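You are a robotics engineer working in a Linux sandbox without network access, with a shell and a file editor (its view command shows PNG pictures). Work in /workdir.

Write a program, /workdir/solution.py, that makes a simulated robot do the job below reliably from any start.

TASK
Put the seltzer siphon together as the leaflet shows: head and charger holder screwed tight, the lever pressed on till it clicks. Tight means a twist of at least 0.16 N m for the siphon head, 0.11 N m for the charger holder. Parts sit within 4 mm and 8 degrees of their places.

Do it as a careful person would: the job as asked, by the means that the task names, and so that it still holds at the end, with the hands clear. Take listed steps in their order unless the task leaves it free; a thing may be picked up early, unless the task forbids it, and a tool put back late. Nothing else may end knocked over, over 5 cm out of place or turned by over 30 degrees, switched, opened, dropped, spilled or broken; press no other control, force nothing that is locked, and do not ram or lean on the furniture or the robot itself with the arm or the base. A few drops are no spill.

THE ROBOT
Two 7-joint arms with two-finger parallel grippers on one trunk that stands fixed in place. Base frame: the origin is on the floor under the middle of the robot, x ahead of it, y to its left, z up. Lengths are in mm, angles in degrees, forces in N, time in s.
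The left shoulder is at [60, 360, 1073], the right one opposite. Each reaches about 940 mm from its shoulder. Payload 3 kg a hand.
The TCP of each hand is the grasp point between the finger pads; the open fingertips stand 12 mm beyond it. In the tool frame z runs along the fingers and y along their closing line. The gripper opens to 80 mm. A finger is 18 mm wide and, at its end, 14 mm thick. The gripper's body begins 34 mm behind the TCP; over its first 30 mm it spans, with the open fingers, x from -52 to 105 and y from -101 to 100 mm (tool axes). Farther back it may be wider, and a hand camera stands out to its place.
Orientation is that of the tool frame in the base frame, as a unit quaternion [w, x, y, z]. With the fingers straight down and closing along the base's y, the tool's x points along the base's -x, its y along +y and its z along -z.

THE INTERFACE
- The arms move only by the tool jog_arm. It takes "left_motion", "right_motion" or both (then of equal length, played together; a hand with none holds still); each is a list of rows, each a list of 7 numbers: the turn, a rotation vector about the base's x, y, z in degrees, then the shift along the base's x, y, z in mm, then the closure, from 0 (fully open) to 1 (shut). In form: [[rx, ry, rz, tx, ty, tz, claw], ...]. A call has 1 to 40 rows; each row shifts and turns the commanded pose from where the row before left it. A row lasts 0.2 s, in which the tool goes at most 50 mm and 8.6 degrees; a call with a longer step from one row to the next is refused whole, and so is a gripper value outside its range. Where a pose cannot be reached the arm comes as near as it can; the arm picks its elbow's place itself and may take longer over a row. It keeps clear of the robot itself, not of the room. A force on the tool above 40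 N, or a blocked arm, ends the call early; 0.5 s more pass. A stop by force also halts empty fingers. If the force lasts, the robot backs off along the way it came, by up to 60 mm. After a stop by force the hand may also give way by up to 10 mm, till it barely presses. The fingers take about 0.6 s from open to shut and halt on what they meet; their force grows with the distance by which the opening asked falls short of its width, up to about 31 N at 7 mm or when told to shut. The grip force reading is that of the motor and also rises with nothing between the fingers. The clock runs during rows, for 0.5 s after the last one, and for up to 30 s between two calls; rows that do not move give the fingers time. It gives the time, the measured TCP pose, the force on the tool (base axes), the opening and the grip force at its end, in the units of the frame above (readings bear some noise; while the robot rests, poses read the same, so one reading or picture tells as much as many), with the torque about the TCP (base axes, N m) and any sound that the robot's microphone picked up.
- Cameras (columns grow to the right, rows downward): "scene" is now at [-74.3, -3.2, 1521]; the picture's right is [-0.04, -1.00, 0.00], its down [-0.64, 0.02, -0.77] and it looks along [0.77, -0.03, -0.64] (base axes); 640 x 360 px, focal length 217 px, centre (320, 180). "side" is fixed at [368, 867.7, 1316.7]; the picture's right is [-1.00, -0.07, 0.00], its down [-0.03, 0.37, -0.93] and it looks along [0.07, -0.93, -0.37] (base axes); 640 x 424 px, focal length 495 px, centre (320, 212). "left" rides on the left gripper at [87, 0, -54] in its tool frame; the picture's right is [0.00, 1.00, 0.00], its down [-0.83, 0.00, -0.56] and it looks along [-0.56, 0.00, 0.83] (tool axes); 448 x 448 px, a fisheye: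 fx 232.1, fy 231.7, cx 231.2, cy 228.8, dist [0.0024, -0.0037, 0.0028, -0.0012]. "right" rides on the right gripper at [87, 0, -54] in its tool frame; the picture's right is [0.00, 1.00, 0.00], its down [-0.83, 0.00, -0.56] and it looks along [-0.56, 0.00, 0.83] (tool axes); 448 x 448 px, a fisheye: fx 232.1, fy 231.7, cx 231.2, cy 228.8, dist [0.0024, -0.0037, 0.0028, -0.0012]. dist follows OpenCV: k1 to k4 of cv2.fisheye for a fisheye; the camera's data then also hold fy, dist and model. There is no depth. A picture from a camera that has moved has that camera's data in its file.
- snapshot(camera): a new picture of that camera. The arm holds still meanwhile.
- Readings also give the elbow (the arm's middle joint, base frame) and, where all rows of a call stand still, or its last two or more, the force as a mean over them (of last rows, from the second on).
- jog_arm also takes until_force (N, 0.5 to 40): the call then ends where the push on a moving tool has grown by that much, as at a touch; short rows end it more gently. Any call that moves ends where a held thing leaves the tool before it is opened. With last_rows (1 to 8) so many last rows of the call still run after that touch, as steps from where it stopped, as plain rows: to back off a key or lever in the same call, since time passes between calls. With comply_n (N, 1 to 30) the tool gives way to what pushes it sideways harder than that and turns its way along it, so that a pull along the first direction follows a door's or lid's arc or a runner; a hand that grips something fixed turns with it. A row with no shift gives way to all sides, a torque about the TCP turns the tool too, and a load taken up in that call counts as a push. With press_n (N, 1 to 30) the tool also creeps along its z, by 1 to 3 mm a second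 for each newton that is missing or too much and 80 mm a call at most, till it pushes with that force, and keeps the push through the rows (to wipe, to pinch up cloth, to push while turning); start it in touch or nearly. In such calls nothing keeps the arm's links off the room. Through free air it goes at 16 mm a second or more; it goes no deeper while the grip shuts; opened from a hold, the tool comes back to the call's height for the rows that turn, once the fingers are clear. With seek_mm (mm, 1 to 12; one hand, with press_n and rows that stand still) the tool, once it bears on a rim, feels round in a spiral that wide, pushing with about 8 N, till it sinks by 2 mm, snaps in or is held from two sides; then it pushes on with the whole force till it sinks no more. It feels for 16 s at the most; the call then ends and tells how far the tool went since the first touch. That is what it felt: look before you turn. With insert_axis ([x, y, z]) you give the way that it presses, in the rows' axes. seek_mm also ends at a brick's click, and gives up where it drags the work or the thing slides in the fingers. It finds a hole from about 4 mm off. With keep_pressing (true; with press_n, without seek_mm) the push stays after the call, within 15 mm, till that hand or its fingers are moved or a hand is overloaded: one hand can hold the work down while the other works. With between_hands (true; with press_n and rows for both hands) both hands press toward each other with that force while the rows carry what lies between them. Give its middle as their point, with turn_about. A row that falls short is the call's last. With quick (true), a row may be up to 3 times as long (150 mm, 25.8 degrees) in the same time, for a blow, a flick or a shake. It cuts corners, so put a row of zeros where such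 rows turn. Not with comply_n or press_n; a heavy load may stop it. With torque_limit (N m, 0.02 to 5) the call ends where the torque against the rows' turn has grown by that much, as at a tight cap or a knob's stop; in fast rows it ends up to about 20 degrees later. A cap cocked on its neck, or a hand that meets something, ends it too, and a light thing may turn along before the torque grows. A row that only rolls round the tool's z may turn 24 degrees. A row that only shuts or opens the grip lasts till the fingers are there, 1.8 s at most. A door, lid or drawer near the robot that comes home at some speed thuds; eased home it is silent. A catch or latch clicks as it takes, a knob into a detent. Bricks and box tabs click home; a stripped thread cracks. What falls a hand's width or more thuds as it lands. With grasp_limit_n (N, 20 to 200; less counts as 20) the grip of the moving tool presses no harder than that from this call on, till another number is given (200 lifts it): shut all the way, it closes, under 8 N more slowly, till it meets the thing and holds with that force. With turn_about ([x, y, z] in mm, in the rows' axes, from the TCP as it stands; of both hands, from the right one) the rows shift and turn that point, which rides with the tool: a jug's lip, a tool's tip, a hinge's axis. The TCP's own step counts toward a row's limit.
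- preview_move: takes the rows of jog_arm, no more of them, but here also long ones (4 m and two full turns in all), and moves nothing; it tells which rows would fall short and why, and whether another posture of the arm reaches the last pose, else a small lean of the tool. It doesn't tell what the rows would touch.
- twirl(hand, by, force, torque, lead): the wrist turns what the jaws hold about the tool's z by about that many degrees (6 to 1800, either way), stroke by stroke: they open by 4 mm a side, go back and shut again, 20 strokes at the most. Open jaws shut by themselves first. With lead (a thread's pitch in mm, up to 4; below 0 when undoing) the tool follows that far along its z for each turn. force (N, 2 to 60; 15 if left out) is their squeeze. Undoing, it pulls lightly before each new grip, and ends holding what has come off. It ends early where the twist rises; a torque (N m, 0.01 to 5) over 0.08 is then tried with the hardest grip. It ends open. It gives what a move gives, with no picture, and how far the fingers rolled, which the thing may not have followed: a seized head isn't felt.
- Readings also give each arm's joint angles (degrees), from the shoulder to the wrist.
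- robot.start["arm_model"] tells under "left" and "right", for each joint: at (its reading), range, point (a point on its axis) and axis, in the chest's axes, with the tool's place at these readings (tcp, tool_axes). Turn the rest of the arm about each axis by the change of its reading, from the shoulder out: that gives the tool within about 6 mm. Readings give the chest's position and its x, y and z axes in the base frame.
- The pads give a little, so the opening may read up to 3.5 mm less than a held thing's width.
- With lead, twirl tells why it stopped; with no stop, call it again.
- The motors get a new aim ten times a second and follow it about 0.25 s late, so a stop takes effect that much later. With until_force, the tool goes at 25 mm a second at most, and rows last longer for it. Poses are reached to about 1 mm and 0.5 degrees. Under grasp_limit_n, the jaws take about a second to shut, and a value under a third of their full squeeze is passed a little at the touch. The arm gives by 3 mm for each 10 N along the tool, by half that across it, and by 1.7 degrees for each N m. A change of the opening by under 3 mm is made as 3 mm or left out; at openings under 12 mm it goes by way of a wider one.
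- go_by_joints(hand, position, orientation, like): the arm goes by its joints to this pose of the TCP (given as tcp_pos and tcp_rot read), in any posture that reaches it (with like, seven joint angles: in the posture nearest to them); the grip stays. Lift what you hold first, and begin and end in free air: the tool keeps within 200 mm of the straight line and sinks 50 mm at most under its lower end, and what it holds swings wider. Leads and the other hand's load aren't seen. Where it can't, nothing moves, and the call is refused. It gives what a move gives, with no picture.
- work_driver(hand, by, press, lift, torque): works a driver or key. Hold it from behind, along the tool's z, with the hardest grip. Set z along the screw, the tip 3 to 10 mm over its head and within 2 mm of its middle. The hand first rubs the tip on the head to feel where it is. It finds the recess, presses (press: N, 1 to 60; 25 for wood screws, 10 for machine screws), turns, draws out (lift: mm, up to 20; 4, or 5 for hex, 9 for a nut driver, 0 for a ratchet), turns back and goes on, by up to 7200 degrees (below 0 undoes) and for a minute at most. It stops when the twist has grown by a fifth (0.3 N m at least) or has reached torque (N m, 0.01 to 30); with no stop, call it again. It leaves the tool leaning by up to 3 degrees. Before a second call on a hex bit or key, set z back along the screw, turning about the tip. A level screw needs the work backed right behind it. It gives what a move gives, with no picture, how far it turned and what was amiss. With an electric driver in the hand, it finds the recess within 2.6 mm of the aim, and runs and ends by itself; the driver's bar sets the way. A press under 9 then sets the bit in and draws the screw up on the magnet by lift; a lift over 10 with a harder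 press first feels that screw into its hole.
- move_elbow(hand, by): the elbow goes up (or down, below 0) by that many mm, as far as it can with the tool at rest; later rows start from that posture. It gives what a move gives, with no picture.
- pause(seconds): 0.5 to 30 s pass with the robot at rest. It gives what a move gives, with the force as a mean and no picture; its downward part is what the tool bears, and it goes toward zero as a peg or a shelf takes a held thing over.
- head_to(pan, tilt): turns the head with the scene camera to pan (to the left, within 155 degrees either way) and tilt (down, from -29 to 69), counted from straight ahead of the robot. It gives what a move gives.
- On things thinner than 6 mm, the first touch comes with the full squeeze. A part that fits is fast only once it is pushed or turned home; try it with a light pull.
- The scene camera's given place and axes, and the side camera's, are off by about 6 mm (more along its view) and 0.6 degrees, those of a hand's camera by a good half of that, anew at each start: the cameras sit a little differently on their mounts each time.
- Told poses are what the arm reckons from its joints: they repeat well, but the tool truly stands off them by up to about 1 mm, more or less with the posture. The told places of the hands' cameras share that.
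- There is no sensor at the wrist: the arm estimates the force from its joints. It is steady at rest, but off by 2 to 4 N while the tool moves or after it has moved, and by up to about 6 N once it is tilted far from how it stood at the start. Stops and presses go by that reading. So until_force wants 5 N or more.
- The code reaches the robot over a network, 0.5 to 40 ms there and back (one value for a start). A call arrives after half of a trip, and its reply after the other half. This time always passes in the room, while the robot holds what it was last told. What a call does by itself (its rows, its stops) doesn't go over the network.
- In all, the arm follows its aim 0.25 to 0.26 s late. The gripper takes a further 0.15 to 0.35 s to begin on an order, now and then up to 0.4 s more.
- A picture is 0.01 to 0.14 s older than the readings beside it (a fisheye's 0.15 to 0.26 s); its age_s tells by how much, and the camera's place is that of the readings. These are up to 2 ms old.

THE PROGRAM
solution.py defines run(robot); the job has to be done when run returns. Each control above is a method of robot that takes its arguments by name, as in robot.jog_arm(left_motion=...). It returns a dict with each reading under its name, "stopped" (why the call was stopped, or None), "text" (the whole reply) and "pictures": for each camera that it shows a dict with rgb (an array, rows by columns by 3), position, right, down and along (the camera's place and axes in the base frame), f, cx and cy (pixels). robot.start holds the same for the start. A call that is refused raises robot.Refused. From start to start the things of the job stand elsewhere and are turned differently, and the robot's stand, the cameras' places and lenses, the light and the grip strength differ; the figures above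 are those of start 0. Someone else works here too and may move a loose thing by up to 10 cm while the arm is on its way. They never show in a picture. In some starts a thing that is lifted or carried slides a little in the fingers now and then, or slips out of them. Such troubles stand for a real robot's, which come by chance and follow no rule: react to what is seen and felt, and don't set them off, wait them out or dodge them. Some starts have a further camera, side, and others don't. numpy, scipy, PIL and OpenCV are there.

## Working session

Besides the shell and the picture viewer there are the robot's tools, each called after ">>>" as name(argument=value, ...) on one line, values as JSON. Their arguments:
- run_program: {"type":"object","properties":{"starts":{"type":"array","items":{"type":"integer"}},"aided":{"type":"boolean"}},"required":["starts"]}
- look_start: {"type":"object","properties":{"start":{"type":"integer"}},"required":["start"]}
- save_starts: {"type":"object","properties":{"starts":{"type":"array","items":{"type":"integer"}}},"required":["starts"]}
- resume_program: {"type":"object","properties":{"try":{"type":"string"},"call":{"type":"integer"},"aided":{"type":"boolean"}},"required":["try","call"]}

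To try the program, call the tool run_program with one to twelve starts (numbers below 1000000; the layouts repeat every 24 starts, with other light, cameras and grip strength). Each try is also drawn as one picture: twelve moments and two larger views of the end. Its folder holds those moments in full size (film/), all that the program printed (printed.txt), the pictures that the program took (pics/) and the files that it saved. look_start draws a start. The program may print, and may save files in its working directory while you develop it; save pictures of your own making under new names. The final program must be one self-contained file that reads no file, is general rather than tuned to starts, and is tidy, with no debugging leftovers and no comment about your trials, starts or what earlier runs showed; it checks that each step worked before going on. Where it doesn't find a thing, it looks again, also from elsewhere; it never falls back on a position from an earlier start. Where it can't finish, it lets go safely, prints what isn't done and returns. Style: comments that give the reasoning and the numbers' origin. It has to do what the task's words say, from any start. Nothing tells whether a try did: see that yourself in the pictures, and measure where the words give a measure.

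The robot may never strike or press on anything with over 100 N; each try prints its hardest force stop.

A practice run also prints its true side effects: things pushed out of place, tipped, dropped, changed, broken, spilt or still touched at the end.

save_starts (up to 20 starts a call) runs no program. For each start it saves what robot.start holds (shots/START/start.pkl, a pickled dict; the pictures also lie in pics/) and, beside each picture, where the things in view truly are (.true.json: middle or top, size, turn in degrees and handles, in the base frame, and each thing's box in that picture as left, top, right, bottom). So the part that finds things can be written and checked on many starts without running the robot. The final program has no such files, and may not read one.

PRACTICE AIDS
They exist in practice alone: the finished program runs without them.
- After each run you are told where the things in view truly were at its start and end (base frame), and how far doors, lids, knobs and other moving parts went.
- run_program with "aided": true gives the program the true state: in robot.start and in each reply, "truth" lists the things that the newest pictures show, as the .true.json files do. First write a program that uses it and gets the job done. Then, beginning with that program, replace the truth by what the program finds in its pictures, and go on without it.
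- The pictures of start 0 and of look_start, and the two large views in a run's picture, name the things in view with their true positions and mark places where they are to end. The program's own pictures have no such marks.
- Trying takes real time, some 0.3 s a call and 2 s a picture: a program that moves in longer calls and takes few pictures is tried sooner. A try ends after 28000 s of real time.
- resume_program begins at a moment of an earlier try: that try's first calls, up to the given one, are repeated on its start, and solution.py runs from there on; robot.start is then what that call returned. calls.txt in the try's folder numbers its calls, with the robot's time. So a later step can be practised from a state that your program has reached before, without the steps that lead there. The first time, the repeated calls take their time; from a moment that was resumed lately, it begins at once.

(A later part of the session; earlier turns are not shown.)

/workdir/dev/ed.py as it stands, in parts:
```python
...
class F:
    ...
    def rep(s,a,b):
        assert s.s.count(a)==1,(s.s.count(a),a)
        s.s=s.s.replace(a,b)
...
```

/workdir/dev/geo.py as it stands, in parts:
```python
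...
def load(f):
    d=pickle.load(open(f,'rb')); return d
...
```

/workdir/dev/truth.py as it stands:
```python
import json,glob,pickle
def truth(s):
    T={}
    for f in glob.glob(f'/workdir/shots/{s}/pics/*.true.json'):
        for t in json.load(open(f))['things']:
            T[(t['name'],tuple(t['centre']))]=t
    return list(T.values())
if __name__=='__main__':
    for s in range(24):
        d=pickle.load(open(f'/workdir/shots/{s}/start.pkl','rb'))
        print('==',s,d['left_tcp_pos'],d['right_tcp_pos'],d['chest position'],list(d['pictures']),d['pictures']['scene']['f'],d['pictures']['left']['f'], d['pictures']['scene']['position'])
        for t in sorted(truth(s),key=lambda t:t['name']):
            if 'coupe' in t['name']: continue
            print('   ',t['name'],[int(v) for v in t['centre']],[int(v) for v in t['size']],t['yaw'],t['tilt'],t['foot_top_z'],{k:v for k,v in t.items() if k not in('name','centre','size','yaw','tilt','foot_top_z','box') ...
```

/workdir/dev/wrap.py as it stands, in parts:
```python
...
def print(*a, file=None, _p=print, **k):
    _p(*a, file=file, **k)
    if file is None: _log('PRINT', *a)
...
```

```bash
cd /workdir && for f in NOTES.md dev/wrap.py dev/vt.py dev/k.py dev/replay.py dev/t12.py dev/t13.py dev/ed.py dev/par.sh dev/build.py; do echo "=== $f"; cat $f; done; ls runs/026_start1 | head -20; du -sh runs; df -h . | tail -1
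```

```text
=== NOTES.md
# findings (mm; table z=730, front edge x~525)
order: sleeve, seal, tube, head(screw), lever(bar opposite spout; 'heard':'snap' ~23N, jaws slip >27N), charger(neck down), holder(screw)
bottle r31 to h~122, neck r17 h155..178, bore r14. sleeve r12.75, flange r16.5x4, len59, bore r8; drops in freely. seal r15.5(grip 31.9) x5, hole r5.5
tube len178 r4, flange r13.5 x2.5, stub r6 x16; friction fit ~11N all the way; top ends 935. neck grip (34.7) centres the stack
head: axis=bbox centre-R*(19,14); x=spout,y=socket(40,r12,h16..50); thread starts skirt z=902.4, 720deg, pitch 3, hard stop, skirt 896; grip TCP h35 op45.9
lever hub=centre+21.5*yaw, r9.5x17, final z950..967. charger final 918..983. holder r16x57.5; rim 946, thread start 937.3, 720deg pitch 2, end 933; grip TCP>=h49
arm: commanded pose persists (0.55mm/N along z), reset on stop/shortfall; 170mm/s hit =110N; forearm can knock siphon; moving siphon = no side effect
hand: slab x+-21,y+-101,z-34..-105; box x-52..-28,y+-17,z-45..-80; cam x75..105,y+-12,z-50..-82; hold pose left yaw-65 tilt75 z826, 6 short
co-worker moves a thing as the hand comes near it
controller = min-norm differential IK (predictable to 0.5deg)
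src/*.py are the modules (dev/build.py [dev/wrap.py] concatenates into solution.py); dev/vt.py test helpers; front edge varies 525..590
=== dev/wrap.py


# ======================= development logging (not part of the final program)
import pickle, sys, time, traceback
np.set_printoptions(precision=1, suppress=True, linewidth=200)
_NAMES = {'siphon body': 'bottle', 'neck sleeve': 'sleeve', 'red seal': 'seal', 'riser tube': 'tube', 'siphon head': 'head', 'siphon lever': 'lever', 'soda charger': 'charger', 'charger holder': 'holder'}
_S = {'n': 0, 'truth': {}, 'job': None, 'calls': 0, 'scores': [], 'log': None}
def _log(*a):
    if _S['log'] is None: _S['log'] = open('log.txt', 'w')
    j = _S['job']
    print('c%d t%.0f' % (_S['calls'], j.now['time'] if j else 0), *a, file=_S['log'], flush=True)
class _Robot:
    def __init__(s, r): s.r = r; s.start = r.start; s.Refused = r.Refused
    def __getattr__(s, k):
        def call(**kw):
            r = getattr(s.r, k)(**kw); _S['calls'] += 1
            t = r.get('truth') or []
            if k == 'snapshot':
                for x in (t.get('things', []) if isinstance(t, dict) else t):
                    if x['name'] in _NAMES: _S['truth'][_NAMES[x['name']]] = x
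            if r.get('stopped') or r.get('heard') or 'short' in r.get('text', ''):
                h = 'left' if 'left_motion' in kw else 'right'
                _log('   !', h[0], str(r.get('stopped'))[:110], r.get('heard') or '', 'F', r.get(h + '_contact_force'), [l[:150] for l in r['text'].split('\n') if 'short' in l] or '')
            return r
        return call
def _err(job, name):
    t = _S['truth'].get(name); b = job.things.get(name)
    if b is None: return name + ' unknown'
    pose = job.pose(b.hand) @ b.pose if b.hand else b.pose
    if not t: return '%s@%s' % (name, pose[:3, 3])
    c = {'head': (19, 14, 32.3), 'lever': (-21.5, 0, 8.5)}.get(name, (0, 0, b.shape.middle[2]))
    s = '%s err%s' % (name, carried(pose, c) - t['centre'])
    if name in ('head', 'lever'): s += ' dyaw %.1f' % wrapped(heading(pose[:3, 0]) - t['yaw'])
    if t['tilt'] or lean(pose) > .7: s += ' lean %.1f/%s' % (lean(pose), t['tilt'])
    return s
def _patch(cls, k, after):
    f = getattr(cls, k)
    def g(self, *a, **kw):
        _S['job'] = self; _S['scores'] = []; r = None
        try:
            r = f(self, *a, **kw); return r
        finally: after(self, r, *a, **kw)
    setattr(cls, k, g)
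_agreement = agreement; _LENIENT = True
def agreement(*a, **k):
    v = _agreement(*a, **k); _S['scores'].append(round(float(v), 2))
    if _LENIENT and a[0] and {sys._getframe(1).f_code.co_name, sys._getframe(2).f_code.co_name} & {'confirm', 'sight', 'inspect'}:
        t = _S['truth'].get(next(k for k in SHAPES if SHAPES[k] is a[1].shape))
        if t and length(carried(a[0][0].pose_of(a[1]), a[1].shape.middle) - t['centre']) < 7: return 1.0
    return v
_look0 = Rig.look
def _look(self, *hands):
    _S['truth'] = {}
    P = _look0(self, *hands); _S['n'] += 1
    pickle.dump({'pics': [(p.hand, p.data) for p in P], 'tools': {h: b.pose for h, b in P[0].tools.items()}, 'open': {h: self.opening(h) for h in HANDS},
                 'mounts': {h: m.pose for h, m in self.mounts.items()}, 'things': {k: (b.pose, b.hand) for k, b in self.things.items()}, 'built': list(self.built),
                 'truth': dict(_S['truth']), 'by': sys._getframe(1).f_code.co_name, 'strangers': self.strangers.astype(np.int16), 'edge': self.edge}, open('k%03d.pkl' % _S['n'], 'wb'))
    return P
Rig.look = _look
def _name(job, body): return next(k for k, b in job.things.items() if b is body)
def _six(T): return np.r_[T[:3, 3], turn_between(np.eye(4), T)]
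_patch(Bench, 'survey', lambda s, r, *a: _log('survey k%d missing' % _S['n'], r, 'edge', s.edge, 'strangers', len(s.strangers), '; '.join(_err(s, k) for k in s.things)))
_patch(Bench, 'confirm', lambda s, r, n, h, *a, **k: _log(' confirm k%d' % _S['n'], h[0], _err(s, n), _S['scores']))
_patch(Bench, 'sight', lambda s, r, h, b=None: _log(' sight k%d' % _S['n'], _err(s, 'head' if 'head' in s.built else 'bottle'), '|', (_err(s, _name(s, b)) + ' slid %s' % _six(_S['grasp'] @ b.pose) if 'grasp' in _S else '') if b else '', _S['scores']))
_patch(Job, 'inspect', lambda s, r, n, *a: _log(' inspect', _err(s, n), 'off', (s.things[n].pose - s.seat(n))[:3, 3], _S['scores']))
def _took(s, r, n, p):
    _S['grasp'] = p.grasp; _log('take', n, p.hand, 'cost %.1f' % p.cost, 'at', spots_of(s.pose(p.hand), p.hand)[0], 'op', s.opening(p.hand), s.now[p.hand + '_grip_force'])
_patch(Handling, 'take', _took)
_patch(Handling, 'sink', lambda s, r, h, *a, **k: _log(' sank', [round(s.height(k), 1) for k in SEATS if k in s.things and s.things[k].hand == h and SEATS[k].base in s.built], 'at', spots_of(s.pose(h), h)[0], 'op', s.opening(h)))
_patch(Job, 'stroke', lambda s, r, n, h: _log(' stroke', n, 'turned %.0f' % s.turned[n], 'tight', r, 'z %.1f' % s.pose(h)[2, 3], _S.pop('tw', '')))
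_patch(Job, 'twist', lambda s, r, h: _S.setdefault('tw', []).append(round(r, 2)))
_run = run
def print(*a, file=None, _p=print, **k):
    _p(*a, file=file, **k)
    if file is None: _log('PRINT', *a)
def run(robot):
    t = time.time()
    try: _run(_Robot(robot))
    except Exception: print(traceback.format_exc()[-900:])
    _log('end; real %.0f cpu %.0f' % (time.time() - t, time.process_time()))
=== dev/vt.py
# test helpers: load the sources, stored pictures and truth
import sys,glob,pickle,time; sys.path.insert(0,'/workdir/dev')
for _f in sorted(glob.glob('/workdir/src/*.py')): exec(compile(open(_f).read(),_f,'exec'))
from geo import hcat,vcat
from truth import truth
np.set_printoptions(precision=2,suppress=True,linewidth=170)
def rpose(r,h):
    q=r[h+'_tcp_rot']; T=shift(*r[h+'_tcp_pos']); T[:3,:3]=Rotation.from_quat([*q[1:],q[0]]).as_matrix(); return T
def cpose(p):
    T=shift(*p['position']); T[:3,:3]=Rotation.from_matrix(np.c_[p['right'],p['down'],p['along']]).as_matrix(); return T
def loadpics(files):
    told={};mounts={};out=[]
    for f in files:
        d=pickle.load(open(f,'rb')); r=d['read']; p=d['pic']
        if p.get('model')!='fisheye': continue
        C=cpose(p); h=min(HANDS,key=lambda h:length(carried(rpose(r,h),[87,0,-54])-C[:3,3]))
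        if h not in told: told[h]=inverse(rpose(r,h))@C; mounts[h]=Body(None,told[h].copy(),h)
        tools={k:Body(None,rpose(r,k)) for k in HANDS}; tools[h].pose=C@inverse(told[h])
        P=Picture(p,h,mounts[h],tools,{k:r[k+'_opening'] or -1.8 for k in HANDS}); P.truth=d['truth']; P.file=f; out.append(P)
    return out,mounts,told
NAMES={'siphon body':'bottle','neck sleeve':'sleeve','red seal':'seal','riser tube':'tube','siphon head':'head','siphon lever':'lever','soda charger':'charger','charger holder':'holder'}
def true_bodies(things):
    B={}
    if isinstance(things,dict): things=things['things']
    for t in things:
        k=NAMES.get(t['name'])
        if not k: continue
        T=shift(*t['centre'])@turn(z=t['yaw'])
        if t['tilt']>45: T=T@turn(y=90)
        T=T@shift(z=-t['size'][2]/2)
        if k=='head': T=T@shift(-19,-14)
        if k=='lever': T=T@shift(21.5)
        if t['tilt']<2: T[2,3]=t['foot_top_z'][0]
        B[k]=Body(SHAPES[k],T)
    if 'tube' in B and B['tube'].pose[2,3]<740 and 'sleeve' in B and B['sleeve'].pose[2,3]<760:
        p=B['tube'].pose[:3,3]; B['rack']=Body(SHAPES['rack'],shift(p[0],p[1],TABLE)@turn(z=heading(B['tube'].pose[:3,0])))
    if 'seal' in B and B['seal'].pose[2,3]<760: B['peg']=Body(SHAPES['peg'],shift(*B['seal'].pose[:2,3],TABLE))
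    return B
def draw(P,bodies,others=(),size=300,pad=1.25,centre=None,half=None,gam=.65,dots=True,text=''):
    O=[Outline(P,b,[*bodies,*others]) for b in bodies]
    px=np.vstack([o.pixels for o in O])
    if centre is None:
        if not len(px): return np.zeros((size,size,3),np.uint8)
        centre=(px.min(0)+px.max(0))/2; half=max(12,(px.max(0)-px.min(0)).max()/2*pad)
    S=size/(2*half); M=np.array([[-S,0,size/2+S*centre[0]],[0,-S,size/2+S*centre[1]]])
    im=cv2.warpAffine(np.ascontiguousarray(P.data['rgb'][:,:,::-1]),M,(size,size),flags=cv2.INTER_CUBIC)
    im=(255*(im/255.)**gam).astype(np.uint8)
    if dots:
        for o in O:
            for u,b in zip(o.pixels@M[:,:2].T+M[:,2],o.border):
                cv2.circle(im,tuple(np.round(u*16).astype(int)),10,(0,255,0) if b else (255,0,255),-1,cv2.LINE_AA,4)
    cv2.putText(im,text,(2,12),0,.42,(0,255,255))
    return im
def grid(ims,cols,out='/workdir/dev/v.png'):
    cv2.imwrite(out,vcat([hcat(ims[i:i+cols]) for i in range(0,len(ims),cols)]))
def six(T): return np.r_[T[:3,3],turn_between(np.eye(4),T)]
def loadk(run,*ks):
    """pictures and things as the program had them at its look number k"""
    d0=glob.glob('/workdir/runs/'+run+'*')[0]; pics=[]; mounts=None
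    for k in ks[::-1]:
        d=pickle.load(open(f'{d0}/k{k:03d}.pkl','rb'))
        if mounts is None: mounts={h:Body(None,m,h) for h,m in d['mounts'].items()}; last=d
        tools={h:Body(None,T) for h,T in d['tools'].items()}
        pics=[Picture(p,h,mounts[h],tools,d['open']) for h,p in d['pics']]+pics
    return pics,{k:Body(SHAPES[k],T,h) for k,(T,h) in last['things'].items()},last
=== dev/k.py
# k.py run k:name[,name] ...   draws the estimates held at look k
from vt import *
ims=[]
for a in sys.argv[2:]:
    k,names=a.split(':'); pics,B,d=loadk(sys.argv[1],int(k))
    for P in pics:
        bs=[B[n] for n in names.split(',') if n in B]
        kw=dict(centre=np.array([228,228]),half=228) if 'all' in names else {}
        if 'all' in names: bs=list(B.values())
        ims.append(draw(P,bs,B.values(),size=330,pad=1.5,text=a+' '+P.hand+' '+str([round(float(agreement([P],b,B.values())),2) for b in bs]),**kw))
        if 'raw' in names: ims.append(draw(P,bs,B.values(),size=330,pad=1.5,dots=False,**kw))
grid(ims,4)
=== dev/replay.py
# replays sight() offline:  replay.py run k ...
from vt import *
class Off(Job):
    def __init__(s,run,k):
        s.pics,s.things,s.d=loadk(run,k); s.built=s.d['built']; s.mounts={p.hand:p.mount for p in s.pics}
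    def look(s,*h): return s.pics
    def pose(s,h): return s.pics[0].tools[h].pose
if __name__=='__main__':
  ims=[]
  for k in sys.argv[2:]:
    J=Off(sys.argv[1],int(k)); h=J.pics[0].hand; b=(J.held(h) or [None])[0]
    try: J.sight(h,b)
    except Trouble as e: print(e)
    if b:
        n=next(n for n in J.things if J.things[n] is b); T=J.pose(h)@b.pose
        print(k,n,'lean %.1f'%lean(T),J.d['truth'].get(n,{}).get('tilt'),(T-J.seat(n))[:3,3],[round(float(agreement([P],b,J.things.values())),2) for P in J.pics])
    for P in J.pics:
        c=P.project(carried(P.pose_of(b),(0,0,10))) if b else P.project(J.things['bottle'].pose[:3,3]+[0,0,200])
        ims.append(draw(P,list(J.things.values()),size=330,centre=c,half=45*232/length(P.camera[:3,3]-J.things['bottle'].pose[:3,3]-[0,0,200]),text=k))
  grid(ims,4)
=== dev/t12.py
# offline planning with the true poses
from t11 import *
def fakejob(n):
    J=Job(Fake(n)); J.things=true_bodies(truth(n)); J.now=dict(J.now)
    for h in HANDS:
        J.now[h+'_tcp_pos']=J.arms[h].home[:3,3]; J.now[h+'_tcp_rot']=[0,0,1,0]; J.now[h+'_joint angles']=J.arms[h].home_joints
    J.edge=min(b.pose[0,3] for b in J.things.values())-60 if n else 590
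    J.edge=float(np.clip(J.edge,525,590))
    pts=[np.array(t['centre'])+[30*np.cos(a),30*np.sin(a),z] for t in truth(n) if 'coupe' in t['name'] for a in np.arange(0,6.3,.5) for z in(-40,0,44)]
    J.strangers=np.reshape(pts,(-1,3)); return J
def say(p,pose): 
    if p.cost==np.inf: return 'INF'
    t=pose@p.grasp; return '%s%.0f/%d'%(p.hand[0],p.cost,round(np.degrees(np.arccos(min(1,-t[2,2])))))
if __name__=='__main__':
  for n in range(24)[int(sys.argv[1])::2]:
    J=fakejob(n); t=time.time(); out=[]
    def lift(name,plan): out.append('[%s %s->%s]'%(name,say(plan,J.things[name].pose),plan.place[:2,3].round()))
    def down(name,plan): J.things[name].pose=plan.place
    J.lift=lift; J.set_down=down; J.confirm=J.park=lambda *a:None
    try:
        J.make_room('bottle')
        for name in SEATS:
            body,l=J.things[name],SEATS[name].stops[0]+20; seats=all_round(J.seat(name),360 if name=='lever' else 20)
            p=J.plan(name,body.pose,GRIPS[name][:1],seats,l,J.siphon)
            d=J.detour(name,seats,l) if p.cost>12 else p
            if d.cost+3<p.cost: out.append(say(p,body.pose)); lift(name,d); down(name,d); p=J.plan(name,body.pose,GRIPS[name][:1],seats,l,J.siphon)
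            out.append(name[:3]+' '+say(p,body.pose)); body.pose=seats[0] if p.place is None else p.place; J.built.append(name)
            if name in('head','holder'): out.append('hold'+str([p.hand[0]+'%.0f'%p.cost for p in J.holds(J.things['bottle'].pose)[:1]]))
    except Trouble as e: out.append(str(e))
    print(n,'%ds'%(time.time()-t),*out,flush=True)
=== dev/t13.py
from t12 import *
def terms(J,h,T,opening):
    j,st=J.arms[h].reach(T[None]); balls=J.arms[h].balls(j,T[None],opening)[0]
    print(h,'strain',st,j.round(),'table',(balls[:,2]-balls[:,3]-TABLE).min().round(1),(balls[:,2]-balls[:,3]).argmin())
    for k,b in J.things.items():
        d=cdist(balls[:,:3],cloud([b])).min(1)-balls[:,3]
        if d.min()<25: print('  ',k,d.min().round(1),'ball',d.argmin(),carried(inverse(T),balls[d.argmin(),:3]).round())
if __name__=='__main__':
    J=fakejob(12); b=J.things['bottle']
    terms(J,'left',tool_pose(b.pose[:3,3]+[0,0,99],-65,75)@shift(z=-6),80)
    terms(J,'right',tool_pose(b.pose[:3,3]+[0,0,99],65,75)@shift(z=-6),80)
    terms(J,'left',tool_pose(J.things['seal'].pose[:3,3]+[0,0,10.5]),56)
    print({k:b.pose[:3,3] for k,b in J.things.items()})
    for h in HANDS: print(J.arms[h].points,J.arms[h].axes,J.arms[h].forearm[:3])
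=== dev/ed.py
# tiny editing helpers: with F('src/x.py') as f: f.rep(a,b); f.between(a,b,new)
class F:
    def __init__(s,p): s.p='/workdir/'+p; s.s=open(s.p).read()
    def __enter__(s): return s
    def __exit__(s,t,*a):
        if t is None: open(s.p,'w').write(s.s)
    def rep(s,a,b):
        assert s.s.count(a)==1,(s.s.count(a),a)
        s.s=s.s.replace(a,b)
    def between(s,a,b,new):
        i=s.s.index(a); j=s.s.index(b,i+1) if b else len(s.s); s.s=s.s[:i]+new+s.s[j:]
=== dev/par.sh
#!/bin/bash
cd /workdir/dev; export OMP_NUM_THREADS=1 OPENBLAS_NUM_THREADS=1
python3 $1 0 ${@:2} > /tmp/a.txt 2>&1 & python3 $1 1 ${@:2} > /tmp/b.txt 2>&1; wait; cat /tmp/a.txt /tmp/b.txt
=== dev/build.py
import glob,sys
def source(dev=None):
    s=''.join(open(f).read() for f in sorted(glob.glob('/workdir/src/*.py')))
    return s.rstrip()+'\n'+(open(dev).read() if dev else '')
if __name__=='__main__':
    open('/workdir/solution.py','w').write(source(sys.argv[1] if len(sys.argv)>1 else None))
calls.txt
film
film.png
k001.pkl
k002.pkl
k003.pkl
k004.pkl
k005.pkl
k006.pkl
k007.pkl
k008.pkl
k009.pkl
k010.pkl
k011.pkl
k012.pkl
k013.pkl
k014.pkl
k015.pkl
k016.pkl
k017.pkl
913M	runs
/dev/vda        252G  2.4G   79G   3% /
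```

```bash
cd /workdir && cut -c1-220 runs/026_start1/log.txt
```

```text
c24 t45 survey k8 missing [] edge 538.0 strangers 19139 bottle err[-0.2  0.8  0. ]; rack@[832.5 138.9 730. ]; seal err[-0.5  0.8  0.5]; peg@[606.5  28.2 730. ]; tube err[ 0.7 -0.4  0. ]; sleeve err[0.4 0.4 0.5]; head err
c26 t64  confirm k9 l bottle err[-0.3  0.   0. ] [0.74]
c29 t67  confirm k10 l bottle err[-0.3 -0.5  0. ] [0.63]
c31 t69 take bottle left cost 19.3 at [679.6 178.4 900.5 -89.2   0.1   0.1] op 35.0 34.9
c34 t72    ! l stopped in row 11 (left hand): the force on the tool changed by as much as was asked; the commanded pose now l  F [0.0, 0.0, -5.3] 
c34 t75  sank [] at [598.2 140.  900.3 -44.    0.   -0.1] op 35.0
c37 t78  confirm k11 l bottle err[-0.6  0.5 -0. ] [0.77]
c40 t84  confirm k12 l sleeve err[-0.1  0.9  0.5] [0.82]
c43 t87  confirm k13 l sleeve err[0.1 0.2 0.5] [0.78]
c45 t90 take sleeve left cost 1.7 at [823.4 193.9 809.6 -36.5  -0.  -24.3] op 31.3 35.0
c51 t99  sight k14 bottle err[ 0.4  0.4 -0.3] | sleeve err[ 0.6 -0.1 -0.2] lean 0.9/0 slid [ 0.2  0.  -0.7  0.5 -0.5  0. ] [0.73, 0.73, 0.82, 0.73]
c55 t102  sight k15 bottle err[ 0.7  0.  -0.1] | sleeve err[ 1.5 -0.5 -0.6] slid [-0.2 -0.4 -0.7  0.3 -0.4  0. ] [0.76, 0.68, 0.78, 0.76]
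c57 t102    ! l stopped in row 28 (left hand): the force on the tool changed by as much as was asked; the commanded pose now l  F [-2.0, -0.2, -1.5] 
c57 t109  sank [np.float64(10.0)] at [597.2 140.5 923.3 -29.   -0.1 -24.8] op 31.3
c61 t112  sight k16 bottle err[0.4 0.2 0.2] |  [0.77]
c61 t112  inspect sleeve err[ 2.4 -1.5 -1.6] lean 1.3/0 off [ 1.7 -0.9 -2.3] [0.77, 0.72]
c65 t122  confirm k17 r seal err[0.1 0.2 0.5] [0.87]
c68 t126  confirm k18 r seal err[ 0.1 -0.4  0.5] [0.96]
c70 t128 take seal right cost 0.0 at [607.4  27.5 760.5  97.3   0.3  -0.2] op 31.6 35.1
c76 t138  sight k19 bottle err[0.5 0.8 0.5] | seal err[ 0.9  0.1 -0.6] lean 0.9/1 slid [ 0.   0.7 -0.9  0.8 -0.   0. ] [0.88, 0.86, 0.84, 0.88]
c80 t141  sight k20 bottle err[0.8 0.7 1. ] | seal err[ 0.4 -0.3 -1.1] lean 0.3/1 slid [ 0.   0.4 -0.7  0.9 -0.   0.1] [0.87, 0.87, 0.83, 0.87]
c82 t142    ! r stopped in row 8 (right hand): the force on the tool changed by as much as was asked; the commanded pose now l  F [0.7, -0.3, 0.4] 
c82 t144  sank [np.float64(-0.3)] at [598.6 141.  924.   39.8  -0.2   1.1] op 31.6
c86 t147  sight k21 bottle err[0.5 0.6 1.1] |  [0.9]
c86 t147  inspect seal err[ 0.5  0.1 -0.8] lean 1.1/0 off [ 1.3  0.5 -2.4] [0.9, 0.87]
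c90 t160  confirm k22 l tube err[0.2 0.7 0. ] [0.63]
c93 t164  confirm k23 l tube err[0. 1. 0.] [0.81]
c95 t166 take tube left cost 0.3 at [ 831.1  141.   913.9 -201.4   -0.4   11.7] op 11.2 34.9
c101 t178  sight k24 bottle err[-0.5  0.2  1.2] | tube err[ 0.3 -0.1 -0.6] lean 0.9/1 slid [-2.3 -1.  -0.1 -0.2  0.5 -0.6] [0.77, 0.76, 0.84, 0.77]
c105 t181  sight k25 bottle err[-0.3  0.2  1.2] | tube err[-0.7 -0.2  0.3] slid [-2.2 -1.2  0.6 -0.2  0.4 -0.8] [0.79, 0.78, 0.83, 0.79]
c108 t182  sight k26 bottle err[-0.4  0.2  1.3] | tube err[-0.7 -0.2  0.5] slid [-2.2 -1.3  0.7 -0.3  0.4 -1.2] [0.78, 0.78, 0.83, 0.78]
c111 t183  sight k27 bottle err[-0.3  0.3  1.3] | tube err[ 0.1  0.6 -0.7] lean 0.4/1 slid [-2.1 -1.4  0.6 -0.3  0.4 -1. ] [0.81, 0.81, 0.83, 0.81]
c113 t184    ! l stopped in row 38 (left hand): the force on the tool changed by as much as was asked; the commanded pose now l  F [0.5, 1.2, -0.1] 
c113 t193  sank [np.float64(-2.4)] at [601.  138.8 934.  -24.1   0.   11.4] op 11.2
c117 t196  sight k28 bottle err[-0.   0.3  1.5] |  [0.89]
c117 t196  inspect tube err[ 1.5  0.9 -2.6] lean 1.0/0 off [ 2.7  1.4 -4. ] [0.89, 0.69]
c117 t196 PRINT tube: the tube doesn't sit in its place
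c140 t241 survey k36 missing [] edge 538.0 strangers 19092 bottle err[-1.   1.5  1.5]; rack@[832.8 139.1 730. ]; seal err[-0.   1.1 -0.4] lean 1.1/0; peg@[606.5  28.2 730. ]; tube err[ 0.3  2.  -2.6] lean 1.0/0; sleeve e
c142 t246  confirm k37 l tube err[ 1.2  2.1 -2.6] lean 1.0/0 [0.78]
c145 t250  confirm k38 l tube err[-2.7 -2.8 -2.6] lean 1.0/0 [0.62]
c147 t252 take tube left cost 0.1 at [594.8 136.  933.4  49.8  -0.2  -0.2] op 11.2 35.3
c153 t263  sight k39 bottle err[-1.   0.4  1.4] | tube err[-1.5  0.8 -5. ] lean 0.8/1 slid [-2.1  0.3 -4.3 -0.6 -0.1  0.5] [0.66, 0.66, 0.82, 0.66]
c157 t266  sight k40 bottle err[-1.2  0.7  1.3] | tube err[-0.3 -0.  -7. ] lean 0.7/1 slid [-1.9 -0.1 -6.2 -1.1 -0.6  0.8] [0.69, 0.68, 0.84, 0.69]
c159 t276  sank [np.float64(-7.9)] at [593.9 141.8 933.5 -24.2   0.1  -1. ] op 11.2
c163 t279  sight k41 bottle err[0.4 0.6 1.5] |  [0.83]
c163 t279  inspect tube err[ 2.9 -0.9 -0.7] lean 1.1/0 off [ 3.8 -2.5 -2.2] [0.83, 0.81]
c167 t289  confirm k42 r head err[ 0.2  0.9 -0.4] dyaw -0.1 [0.74]
c170 t293  confirm k43 r head err[ 0.1  3.2 -0.4] dyaw -2.6 [0.71]
c172 t296 take head right cost 0.5 at [ 751.3 -266.1  765.1  107.4    0.5    0.2] op 46.2 34.7
c178 t306  sight k44 bottle err[0.4 0.4 1.5] | head err[ 0.8 -0.1 -0.1] dyaw 0.4 lean 1.2/1 slid [-1.9  2.1 -0.3 -0.7 -0.7  1.8] [0.64, 0.61, 0.89, 0.64]
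c182 t310  sight k45 bottle err[0.4 0.4 1.6] | head err[ 0.7 -1.   0.2] dyaw 0.7 lean 0.5/1 slid [-1.8  1.7 -0.  -1.1 -1.1  2. ] [0.63, 0.6, 0.91, 0.63]
c186 t312  sight k46 bottle err[0.2 0.3 1.6] | head err[ 0.3 -0.8 -0.1] dyaw 0.7 lean 0.0/1 slid [-1.8  1.7 -0.3 -1.1 -0.9  2.1] [0.64, 0.64, 0.91, 0.64]
c188 t314    ! r stopped in row 18 (right hand): the force on the tool changed by as much as was asked; the commanded pose now   F [0.5, -1.1, 0.0] 
c188 t318  sank [np.float64(4.5)] at [601.3 143.3 937.3  33.6   0.3   1.3] op 45.9
c192 t321  sight k47 bottle err[ 0.8 -0.   1.6] |  [0.93]
c192 t321  inspect head err[ 0.  -0.   0.8] dyaw 1.0 off [0.4 0.2 4.7] [0.93, 0.64]
c196 t332  confirm k48 l bottle err[0.1 1.9 1.6] [0.69]
c199 t336  confirm k49 l bottle err[-0.2  0.8  1.6] [0.41]
c203 t345  confirm k50 r head err[-1.3 -0.1  0.8] dyaw -0.3 [0.62]
c206 t349  confirm k51 r head err[-1.4 -0.2  0.8] dyaw -0.4 [0.64]
c211 t363  stroke head turned 180 tight False z 935.7 [0.28]
c215 t372  confirm k52 r head err[-2.5  0.1 -0.1] dyaw -1.6 [0.66]
c218 t376  confirm k53 r head err[-3.  -0.2 -0.1] dyaw -1.8 [0.62]
c223 t390  stroke head turned 360 tight False z 935.1 [0.18]
c227 t400  confirm k54 r head err[-1.   0.9  0.6] dyaw -0.3 [0.67]
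c230 t403  confirm k55 r head err[-1.   0.2  0.6] dyaw -1.4 [0.66]
c235 t418  stroke head turned 541 tight False z 932.7 [0.04]
c239 t428  confirm k56 r head err[-1.7  0.2 -0.2] dyaw -1.4 [0.68]
c242 t431  confirm k57 r head err[-2.   0.3 -0.2] dyaw -1.6 [0.63]
c247 t445    ! r stopped in row 21 (right hand): the torque grew by the amount asked; the commanded pose is now the measured on  F [-0.3, -2.1, 0.7] 
c250 t455  stroke head turned 714 tight True z 932.0 [0.1, 0.48]
c260 t480  confirm k58 r lever err[0.2 1.4 0.5] dyaw -0.9 [0.74]
c263 t484  confirm k59 r lever err[ 0.2 -0.4  0.5] dyaw -0.4 [0.46]
c265 t487 take lever right cost 1.6 at [ 871.7 -193.8  746.8  187.5   -0.2   24. ] op 60.5 34.4
c268 t493    ! r stopped in row 10 (right hand): the force on the tool changed by as much as was asked; the commanded pose now   F [2.4, -2.1, 2.3] 
c268 t496  sank [np.float64(-221.1)] at [ 601.2 -117.3  747.1   45.2    0.1   24.1] op 60.5
c274 t508  confirm k60 r lever err[1.  0.3 1. ] dyaw 0.1 [0.56]
c277 t513  confirm k61 r lever err[ 1.5 -0.2  1. ] dyaw 0.1 [0.83]
c279 t515 take lever right cost 0.1 at [ 585.2 -104.7  745.1  136.     0.    -0.1] op 18.0 35.0
c285 t524  sight k62 head err[1.1 0.5 1.9] dyaw -1.4 | lever err[ 0.2 -2.3  1. ] dyaw -0.2 lean 0.9/0 slid [-0.8 -0.1  0.1  0.   1.5 -1.1] [0.68, 0.69, 0.93, 0.68]
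c289 t527  sight k63 head err[1.  0.6 1.9] dyaw -1.2 | lever err[ 0.1 -1.4 -0.3] dyaw 0.4 lean 0.4/1 slid [ 0.1 -0.1 -0.3  0.1  1.3 -1. ] [0.61, 0.69, 0.94, 0.61]
c291 t528    ! r None snap F [-1.3, -2.6, 26.8] 
c291 t533  sank [np.float64(-3.7)] at [599.5 141.6 963.   77.8  -0.6  -2.6] op 18.4
c295 t536  sight k64 head err[0.6 1.  1.3] dyaw -0.5 |  [0.93]
c295 t536  inspect lever err[ 1.2  1.3 -1. ] dyaw -0.4 lean 1.4/0 off [ 0.   0.7 -1.9] [0.93, 0.77]
c299 t547  confirm k65 r charger err[-0.5 -1.4  0.4] [0.87]
c302 t551  confirm k66 r charger err[-0.6 -1.   0.4] [0.96]
c304 t553 take charger right cost 0.1 at [781.6 -88.9 783.1 -59.9   0.1  -0.1] op 17.3 35.4
c310 t564  sight k67 head err[ 0.4 -0.   0.9] dyaw 0.0 | charger err[ 0.8 -0.2 -0.6] lean 0.7/1 slid [ 0.4 -0.7 -0.7 -0.1 -0.1  0. ] [0.87, 0.88, 0.92, 0.87]
c314 t566  sight k68 head err[ 1.  -0.3  0.8] dyaw -0.1 | charger err[ 0.9 -0.4 -0.7] slid [ 0.6 -1.1 -1.1  0.4  0.2 -0. ] [0.82, 0.82, 0.92, 0.82]
c316 t568    ! r stopped in row 24 (right hand): the force on the tool changed by as much as was asked; the commanded pose now   F [0.1, -1.1, 2.1] 
c316 t573  sank [np.float64(-1.0)] at [559.2 148.5 971.3  17.7   0.1  -0.4] op 17.3
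c320 t576  sight k69 head err[ 0.9 -0.5  0.6] dyaw 0.0 |  [0.91]
c320 t576  inspect charger err[ 0.7 -0.  -1.8] off [-0.2  0.7 -2.3] [0.91, 0.79]
c324 t589  confirm k70 r holder err[-0.2  0.5  0. ] lean 90.0/90 [0.57]
c327 t594  confirm k71 r holder err[-2.5  3.7  0. ] lean 90.0/90 [0.66]
c329 t596 take holder right cost 11.0 at [ 780.1 -383.1  749.6  124.7   -0.2  -24.2] op 30.9 34.5
c335 t607  sight k72 head err[-0.1  0.9  0.6] dyaw 0.8 | holder err[ 1.9 -1.1 -2.8] lean 1.0/1 slid [ 1.8  0.1  2.2 -0.  -0.5  0.5] [0.56, 0.56, 0.84, 0.56]
c339 t610  sight k73 head err[0.5 0.7 0.6] dyaw 0.6 | holder err[ 1.2 -0.7 -2.5] slid [ 1.2  0.2  2.9 -0.1  0.1  0.5] [0.52, 0.52, 0.89, 0.52]
c343 t614  sight k74 head err[0.4 0.7 0.5] dyaw 0.7 | holder err[ 1.1 -1.2 -4.9] lean 0.4/1 slid [ 1.4  0.1 -0.2 -0.1 -0.1  0.3] [0.51, 0.52, 0.89, 0.51]
c346 t615  sight k75 head err[ 0.1 -0.2  0.4] dyaw 0.6 | holder err[ 0.9 -0.6 -2.6] slid [ 1.7  0.2  2.9 -0.  -0.3  0.5] [0.43, 0.44, 0.88, 0.43]
c349 t616  sight k76 head err[0.3 1.  0.4] dyaw 0.8 | holder err[ 1.1 -0.6 -2.4] slid [ 2.2  0.2  2.7 -0.1 -1.   0.5] [0.45, 0.45, 0.88, 0.45]
c352 t617  sight k77 head err[0.4 0.5 0.3] dyaw 0.8 | holder err[ 0.8 -0.4 -1.9] lean 0.1/1 slid [ 1.9  0.2  3.4 -0.2 -0.9  0.6] [0.45, 0.46, 0.89, 0.45]
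c354 t619    ! r stopped in row 12 (right hand): the force on the tool changed by as much as was asked; the commanded pose now   F [-0.3, -3.1, 1.6] 
c354 t622  sank [np.float64(2.5)] at [555.4 150.7 970.3 157.9   0.3  65.6] op 30.9
c358 t625  sight k78 head err[1.8 0.3 0.3] dyaw 0.4 |  [0.89]
c358 t625  inspect holder err[ 1.7  0.1 -2.8] lean 1.1/0 off [ 0.7 -0.9  1.8] [0.89, 0.56]
c363 t641  confirm k79 r bottle err[ 0.5  1.5 -0.1] [0.55]
c366 t645  confirm k80 r bottle err[-0.   2.  -0.1] [0.72]
c370 t650  confirm k81 l holder err[ 1.8  0.8 -2.8] lean 1.1/0 [0.73]
c373 t654  confirm k82 l holder err[ 2.6  1.2 -2.8] lean 1.1/0 [0.73]
c378 t667  stroke holder turned 180 tight False z 984.7 [-0.24]
c382 t677  confirm k83 l holder err[ 1.1  0.4 -2.8] lean 1.1/0 [0.74]
c385 t680  confirm k84 l holder err[ 1.6  1.1 -2.8] lean 1.1/0 [0.73]
c390 t694  stroke holder turned 360 tight False z 983.3 [-0.34]
c394 t704  confirm k85 l holder err[ 0.8  0.2 -2.5] lean 1.1/0 [0.74]
c397 t707  confirm k86 l holder err[ 1.3  0.9 -2.5] lean 1.1/0 [0.74]
c402 t721  stroke holder turned 540 tight False z 983.1 [-0.29]
c406 t730  confirm k87 l holder err[ 0.1  0.7 -1.5] lean 1.1/0 [0.72]
c409 t734  confirm k88 l holder err[ 0.8  1.3 -1.5] lean 1.1/0 [0.79]
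c415 t752  stroke holder turned 720 tight False z 982.7 [-0.3]
c419 t762  confirm k89 l holder err[-0.6  0.1 -0.5] lean 1.1/0 [0.63]
c422 t766  confirm k90 l holder err[-0.6  0.5 -0.5] lean 1.1/0 [0.74]
c425 t768    ! l stopped in row 3 (left hand): the torque grew by the amount asked; the commanded pose is now the measured one  F [0.5, 0.6, -1.1] 
c429 t773  stroke holder turned 723 tight True z 983.7 [-0.2, 0.03, 0.23]
c435 t788 PRINT The siphon is put together.
c435 t788 end; real 1186 cpu 38
```

View /workdir/runs/026_start1/film.png

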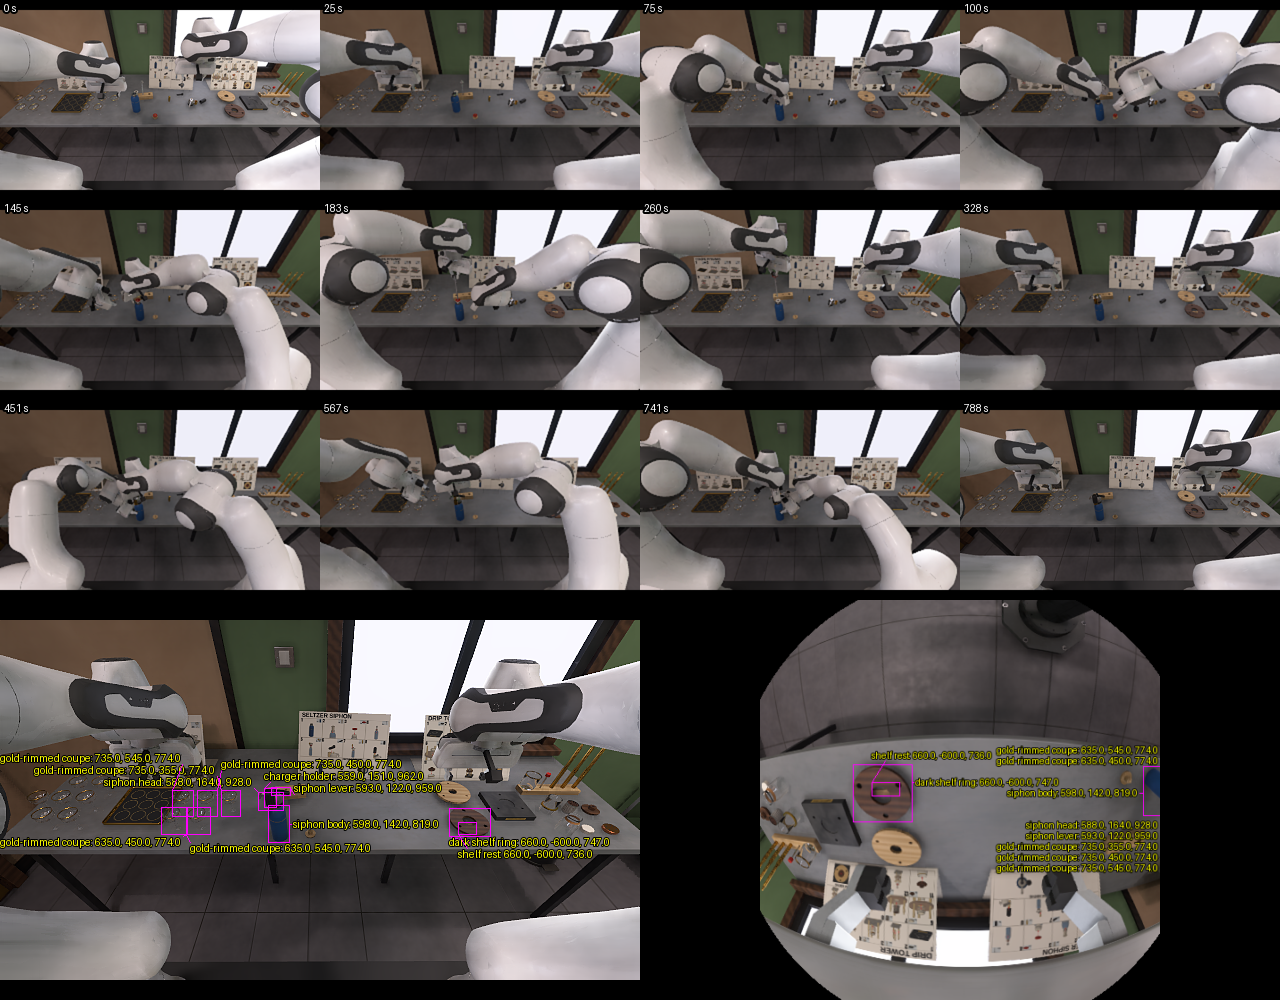

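```bash
cd /workdir/dev && python3 - <<'E'
from ed import F
with F('dev/vt.py') as f:
    f.rep("d0=glob.glob('/workdir/runs/'+run+'*')[0]","d0=sorted(glob.glob('/workdir/runs/'+run+'*'),key=len)[0]")
E
python3 k.py 026_start1 73:holder,raw 78:holder,raw 70:holder,raw 71:holder,raw
```

```text
(no output)
```

View /workdir/dev/v.png

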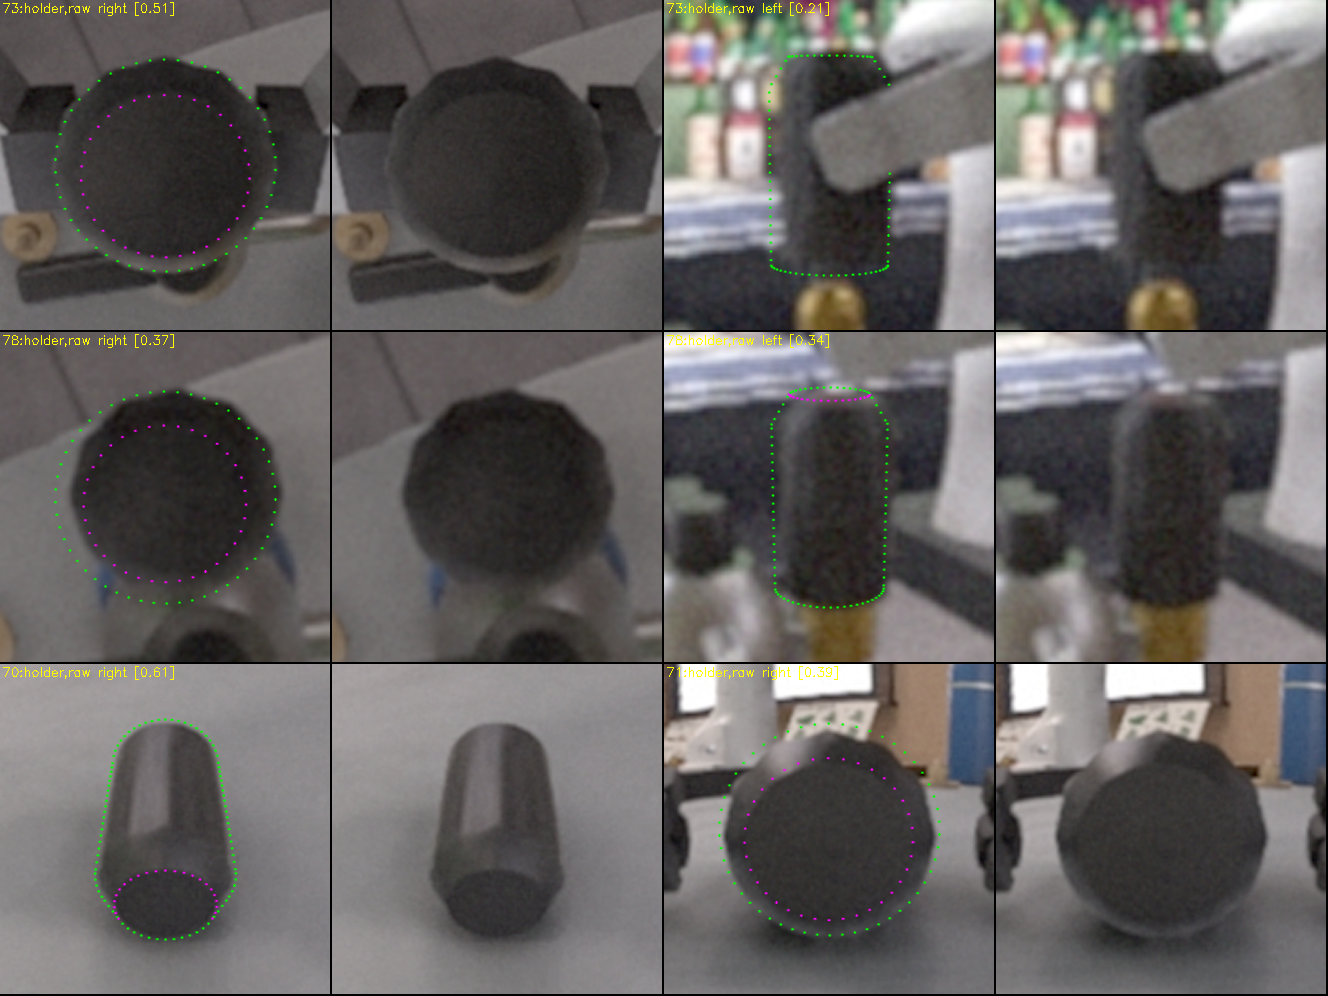

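```bash
cd /workdir/dev && python3 - <<'E'
from vt import *
import collections
seen={}
for run in ('026_start1','026_start12'):
    for f in sorted(glob.glob('/workdir/runs/%s/k*.pkl'%run)):
        d=pickle.load(open(f,'rb'))
        for n,t in d['truth'].items():
            key=(n,tuple(t['size']),tuple(t['foot_top_z']),t['tilt'])
            if n in d['things'] and d['things'][n][1]: continue
            seen[key]=seen.get(key,0)+1
for k,v in sorted(seen.items()): print(k,v)
print(t)
E
ls /workdir/runs/026_start12/k*.pkl | wc -l
```

```text
('bottle', (62.0, 62.0, 178.0), (730.0, 908.0), 0) 268
('bottle', (62.0, 62.0, 178.0), (730.0, 909.0), 1) 4
('bottle', (62.0, 62.0, 178.0), (730.0, 910.0), 1) 1
('charger', (18.0, 18.0, 65.0), (730.0, 795.0), 0) 153
('charger', (18.0, 18.0, 65.0), (918.0, 983.0), 0) 110
('charger', (18.0, 18.0, 65.0), (919.0, 985.0), 1) 1
('head', (86.0, 76.0, 64.0), (730.0, 794.0), 0) 98
('head', (86.0, 76.0, 64.0), (896.0, 960.0), 0) 123
('head', (86.0, 76.0, 64.0), (896.0, 961.0), 0) 23
('head', (86.0, 76.0, 64.0), (896.0, 963.0), 1) 1
('head', (86.0, 76.0, 64.0), (897.0, 962.0), 0) 2
('head', (86.0, 76.0, 64.0), (898.0, 962.0), 0) 2
('head', (86.0, 76.0, 64.0), (899.0, 964.0), 0) 4
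('head', (86.0, 76.0, 64.0), (900.0, 965.0), 0) 2
('head', (86.0, 76.0, 64.0), (900.0, 966.0), 0) 2
('head', (86.0, 76.0, 64.0), (902.0, 966.0), 0) 7
('head', (86.0, 76.0, 64.0), (902.0, 967.0), 0) 3
('holder', (32.0, 32.0, 58.0), (730.0, 762.0), 90) 190
('holder', (32.0, 32.0, 58.0), (933.0, 991.0), 0) 4
('holder', (32.0, 32.0, 58.0), (934.0, 992.0), 0) 4
('holder', (32.0, 32.0, 58.0), (935.0, 993.0), 0) 4
('holder', (32.0, 32.0, 58.0), (936.0, 994.0), 0) 4
('holder', (32.0, 32.0, 58.0), (937.0, 994.0), 0) 38
('holder', (32.0, 32.0, 58.0), (937.0, 995.0), 0) 4
('lever', (62.0, 19.0, 17.0), (730.0, 747.0), 0) 134
('lever', (62.0, 19.0, 17.0), (950.0, 967.0), 0) 121
('lever', (62.0, 19.0, 17.0), (950.0, 968.0), 0) 4
('lever', (62.0, 19.0, 17.0), (950.0, 968.0), 1) 1
('seal', (33.0, 33.0, 5.0), (750.0, 755.0), 0) 33
('seal', (33.0, 33.0, 5.0), (912.0, 917.0), 0) 227
('seal', (33.0, 33.0, 5.0), (912.0, 918.0), 1) 1
('seal', (33.0, 33.0, 5.0), (1084.0, 1089.0), 1) 1
('seal', (33.0, 33.0, 5.0), (1099.0, 1104.0), 1) 1
('sleeve', (33.0, 33.0, 59.0), (750.0, 809.0), 0) 23
('sleeve', (33.0, 33.0, 59.0), (853.0, 912.0), 0) 239
('sleeve', (33.0, 33.0, 59.0), (853.0, 913.0), 1) 1
('sleeve', (33.0, 33.0, 59.0), (860.0, 920.0), 1) 1
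('sleeve', (33.0, 33.0, 59.0), (861.0, 921.0), 1) 1
('sleeve', (33.0, 33.0, 59.0), (862.0, 921.0), 1) 1
('sleeve', (33.0, 33.0, 59.0), (882.0, 942.0), 1) 3
('tube', (27.0, 27.0, 178.0), (736.0, 914.0), 0) 71
('tube', (27.0, 27.0, 178.0), (757.0, 935.0), 0) 191
('tube', (27.0, 27.0, 178.0), (757.0, 936.0), 1) 1
{'name': 'charger holder', 'centre': [677.0, -78.0, 962.0], 'size': [32.0, 32.0, 58.0], 'yaw': 26.0, 'tilt': 0, 'foot_top_z': [933.0, 991.0]}
183
```

```bash
cd /workdir/dev && python3 k.py 026_start1 15:sleeve,raw 19:sleeve,raw 29:tube 27:tube,raw 38:tube,raw 23:tube 2>&1 | tail -3
```

```text
(no output)
```

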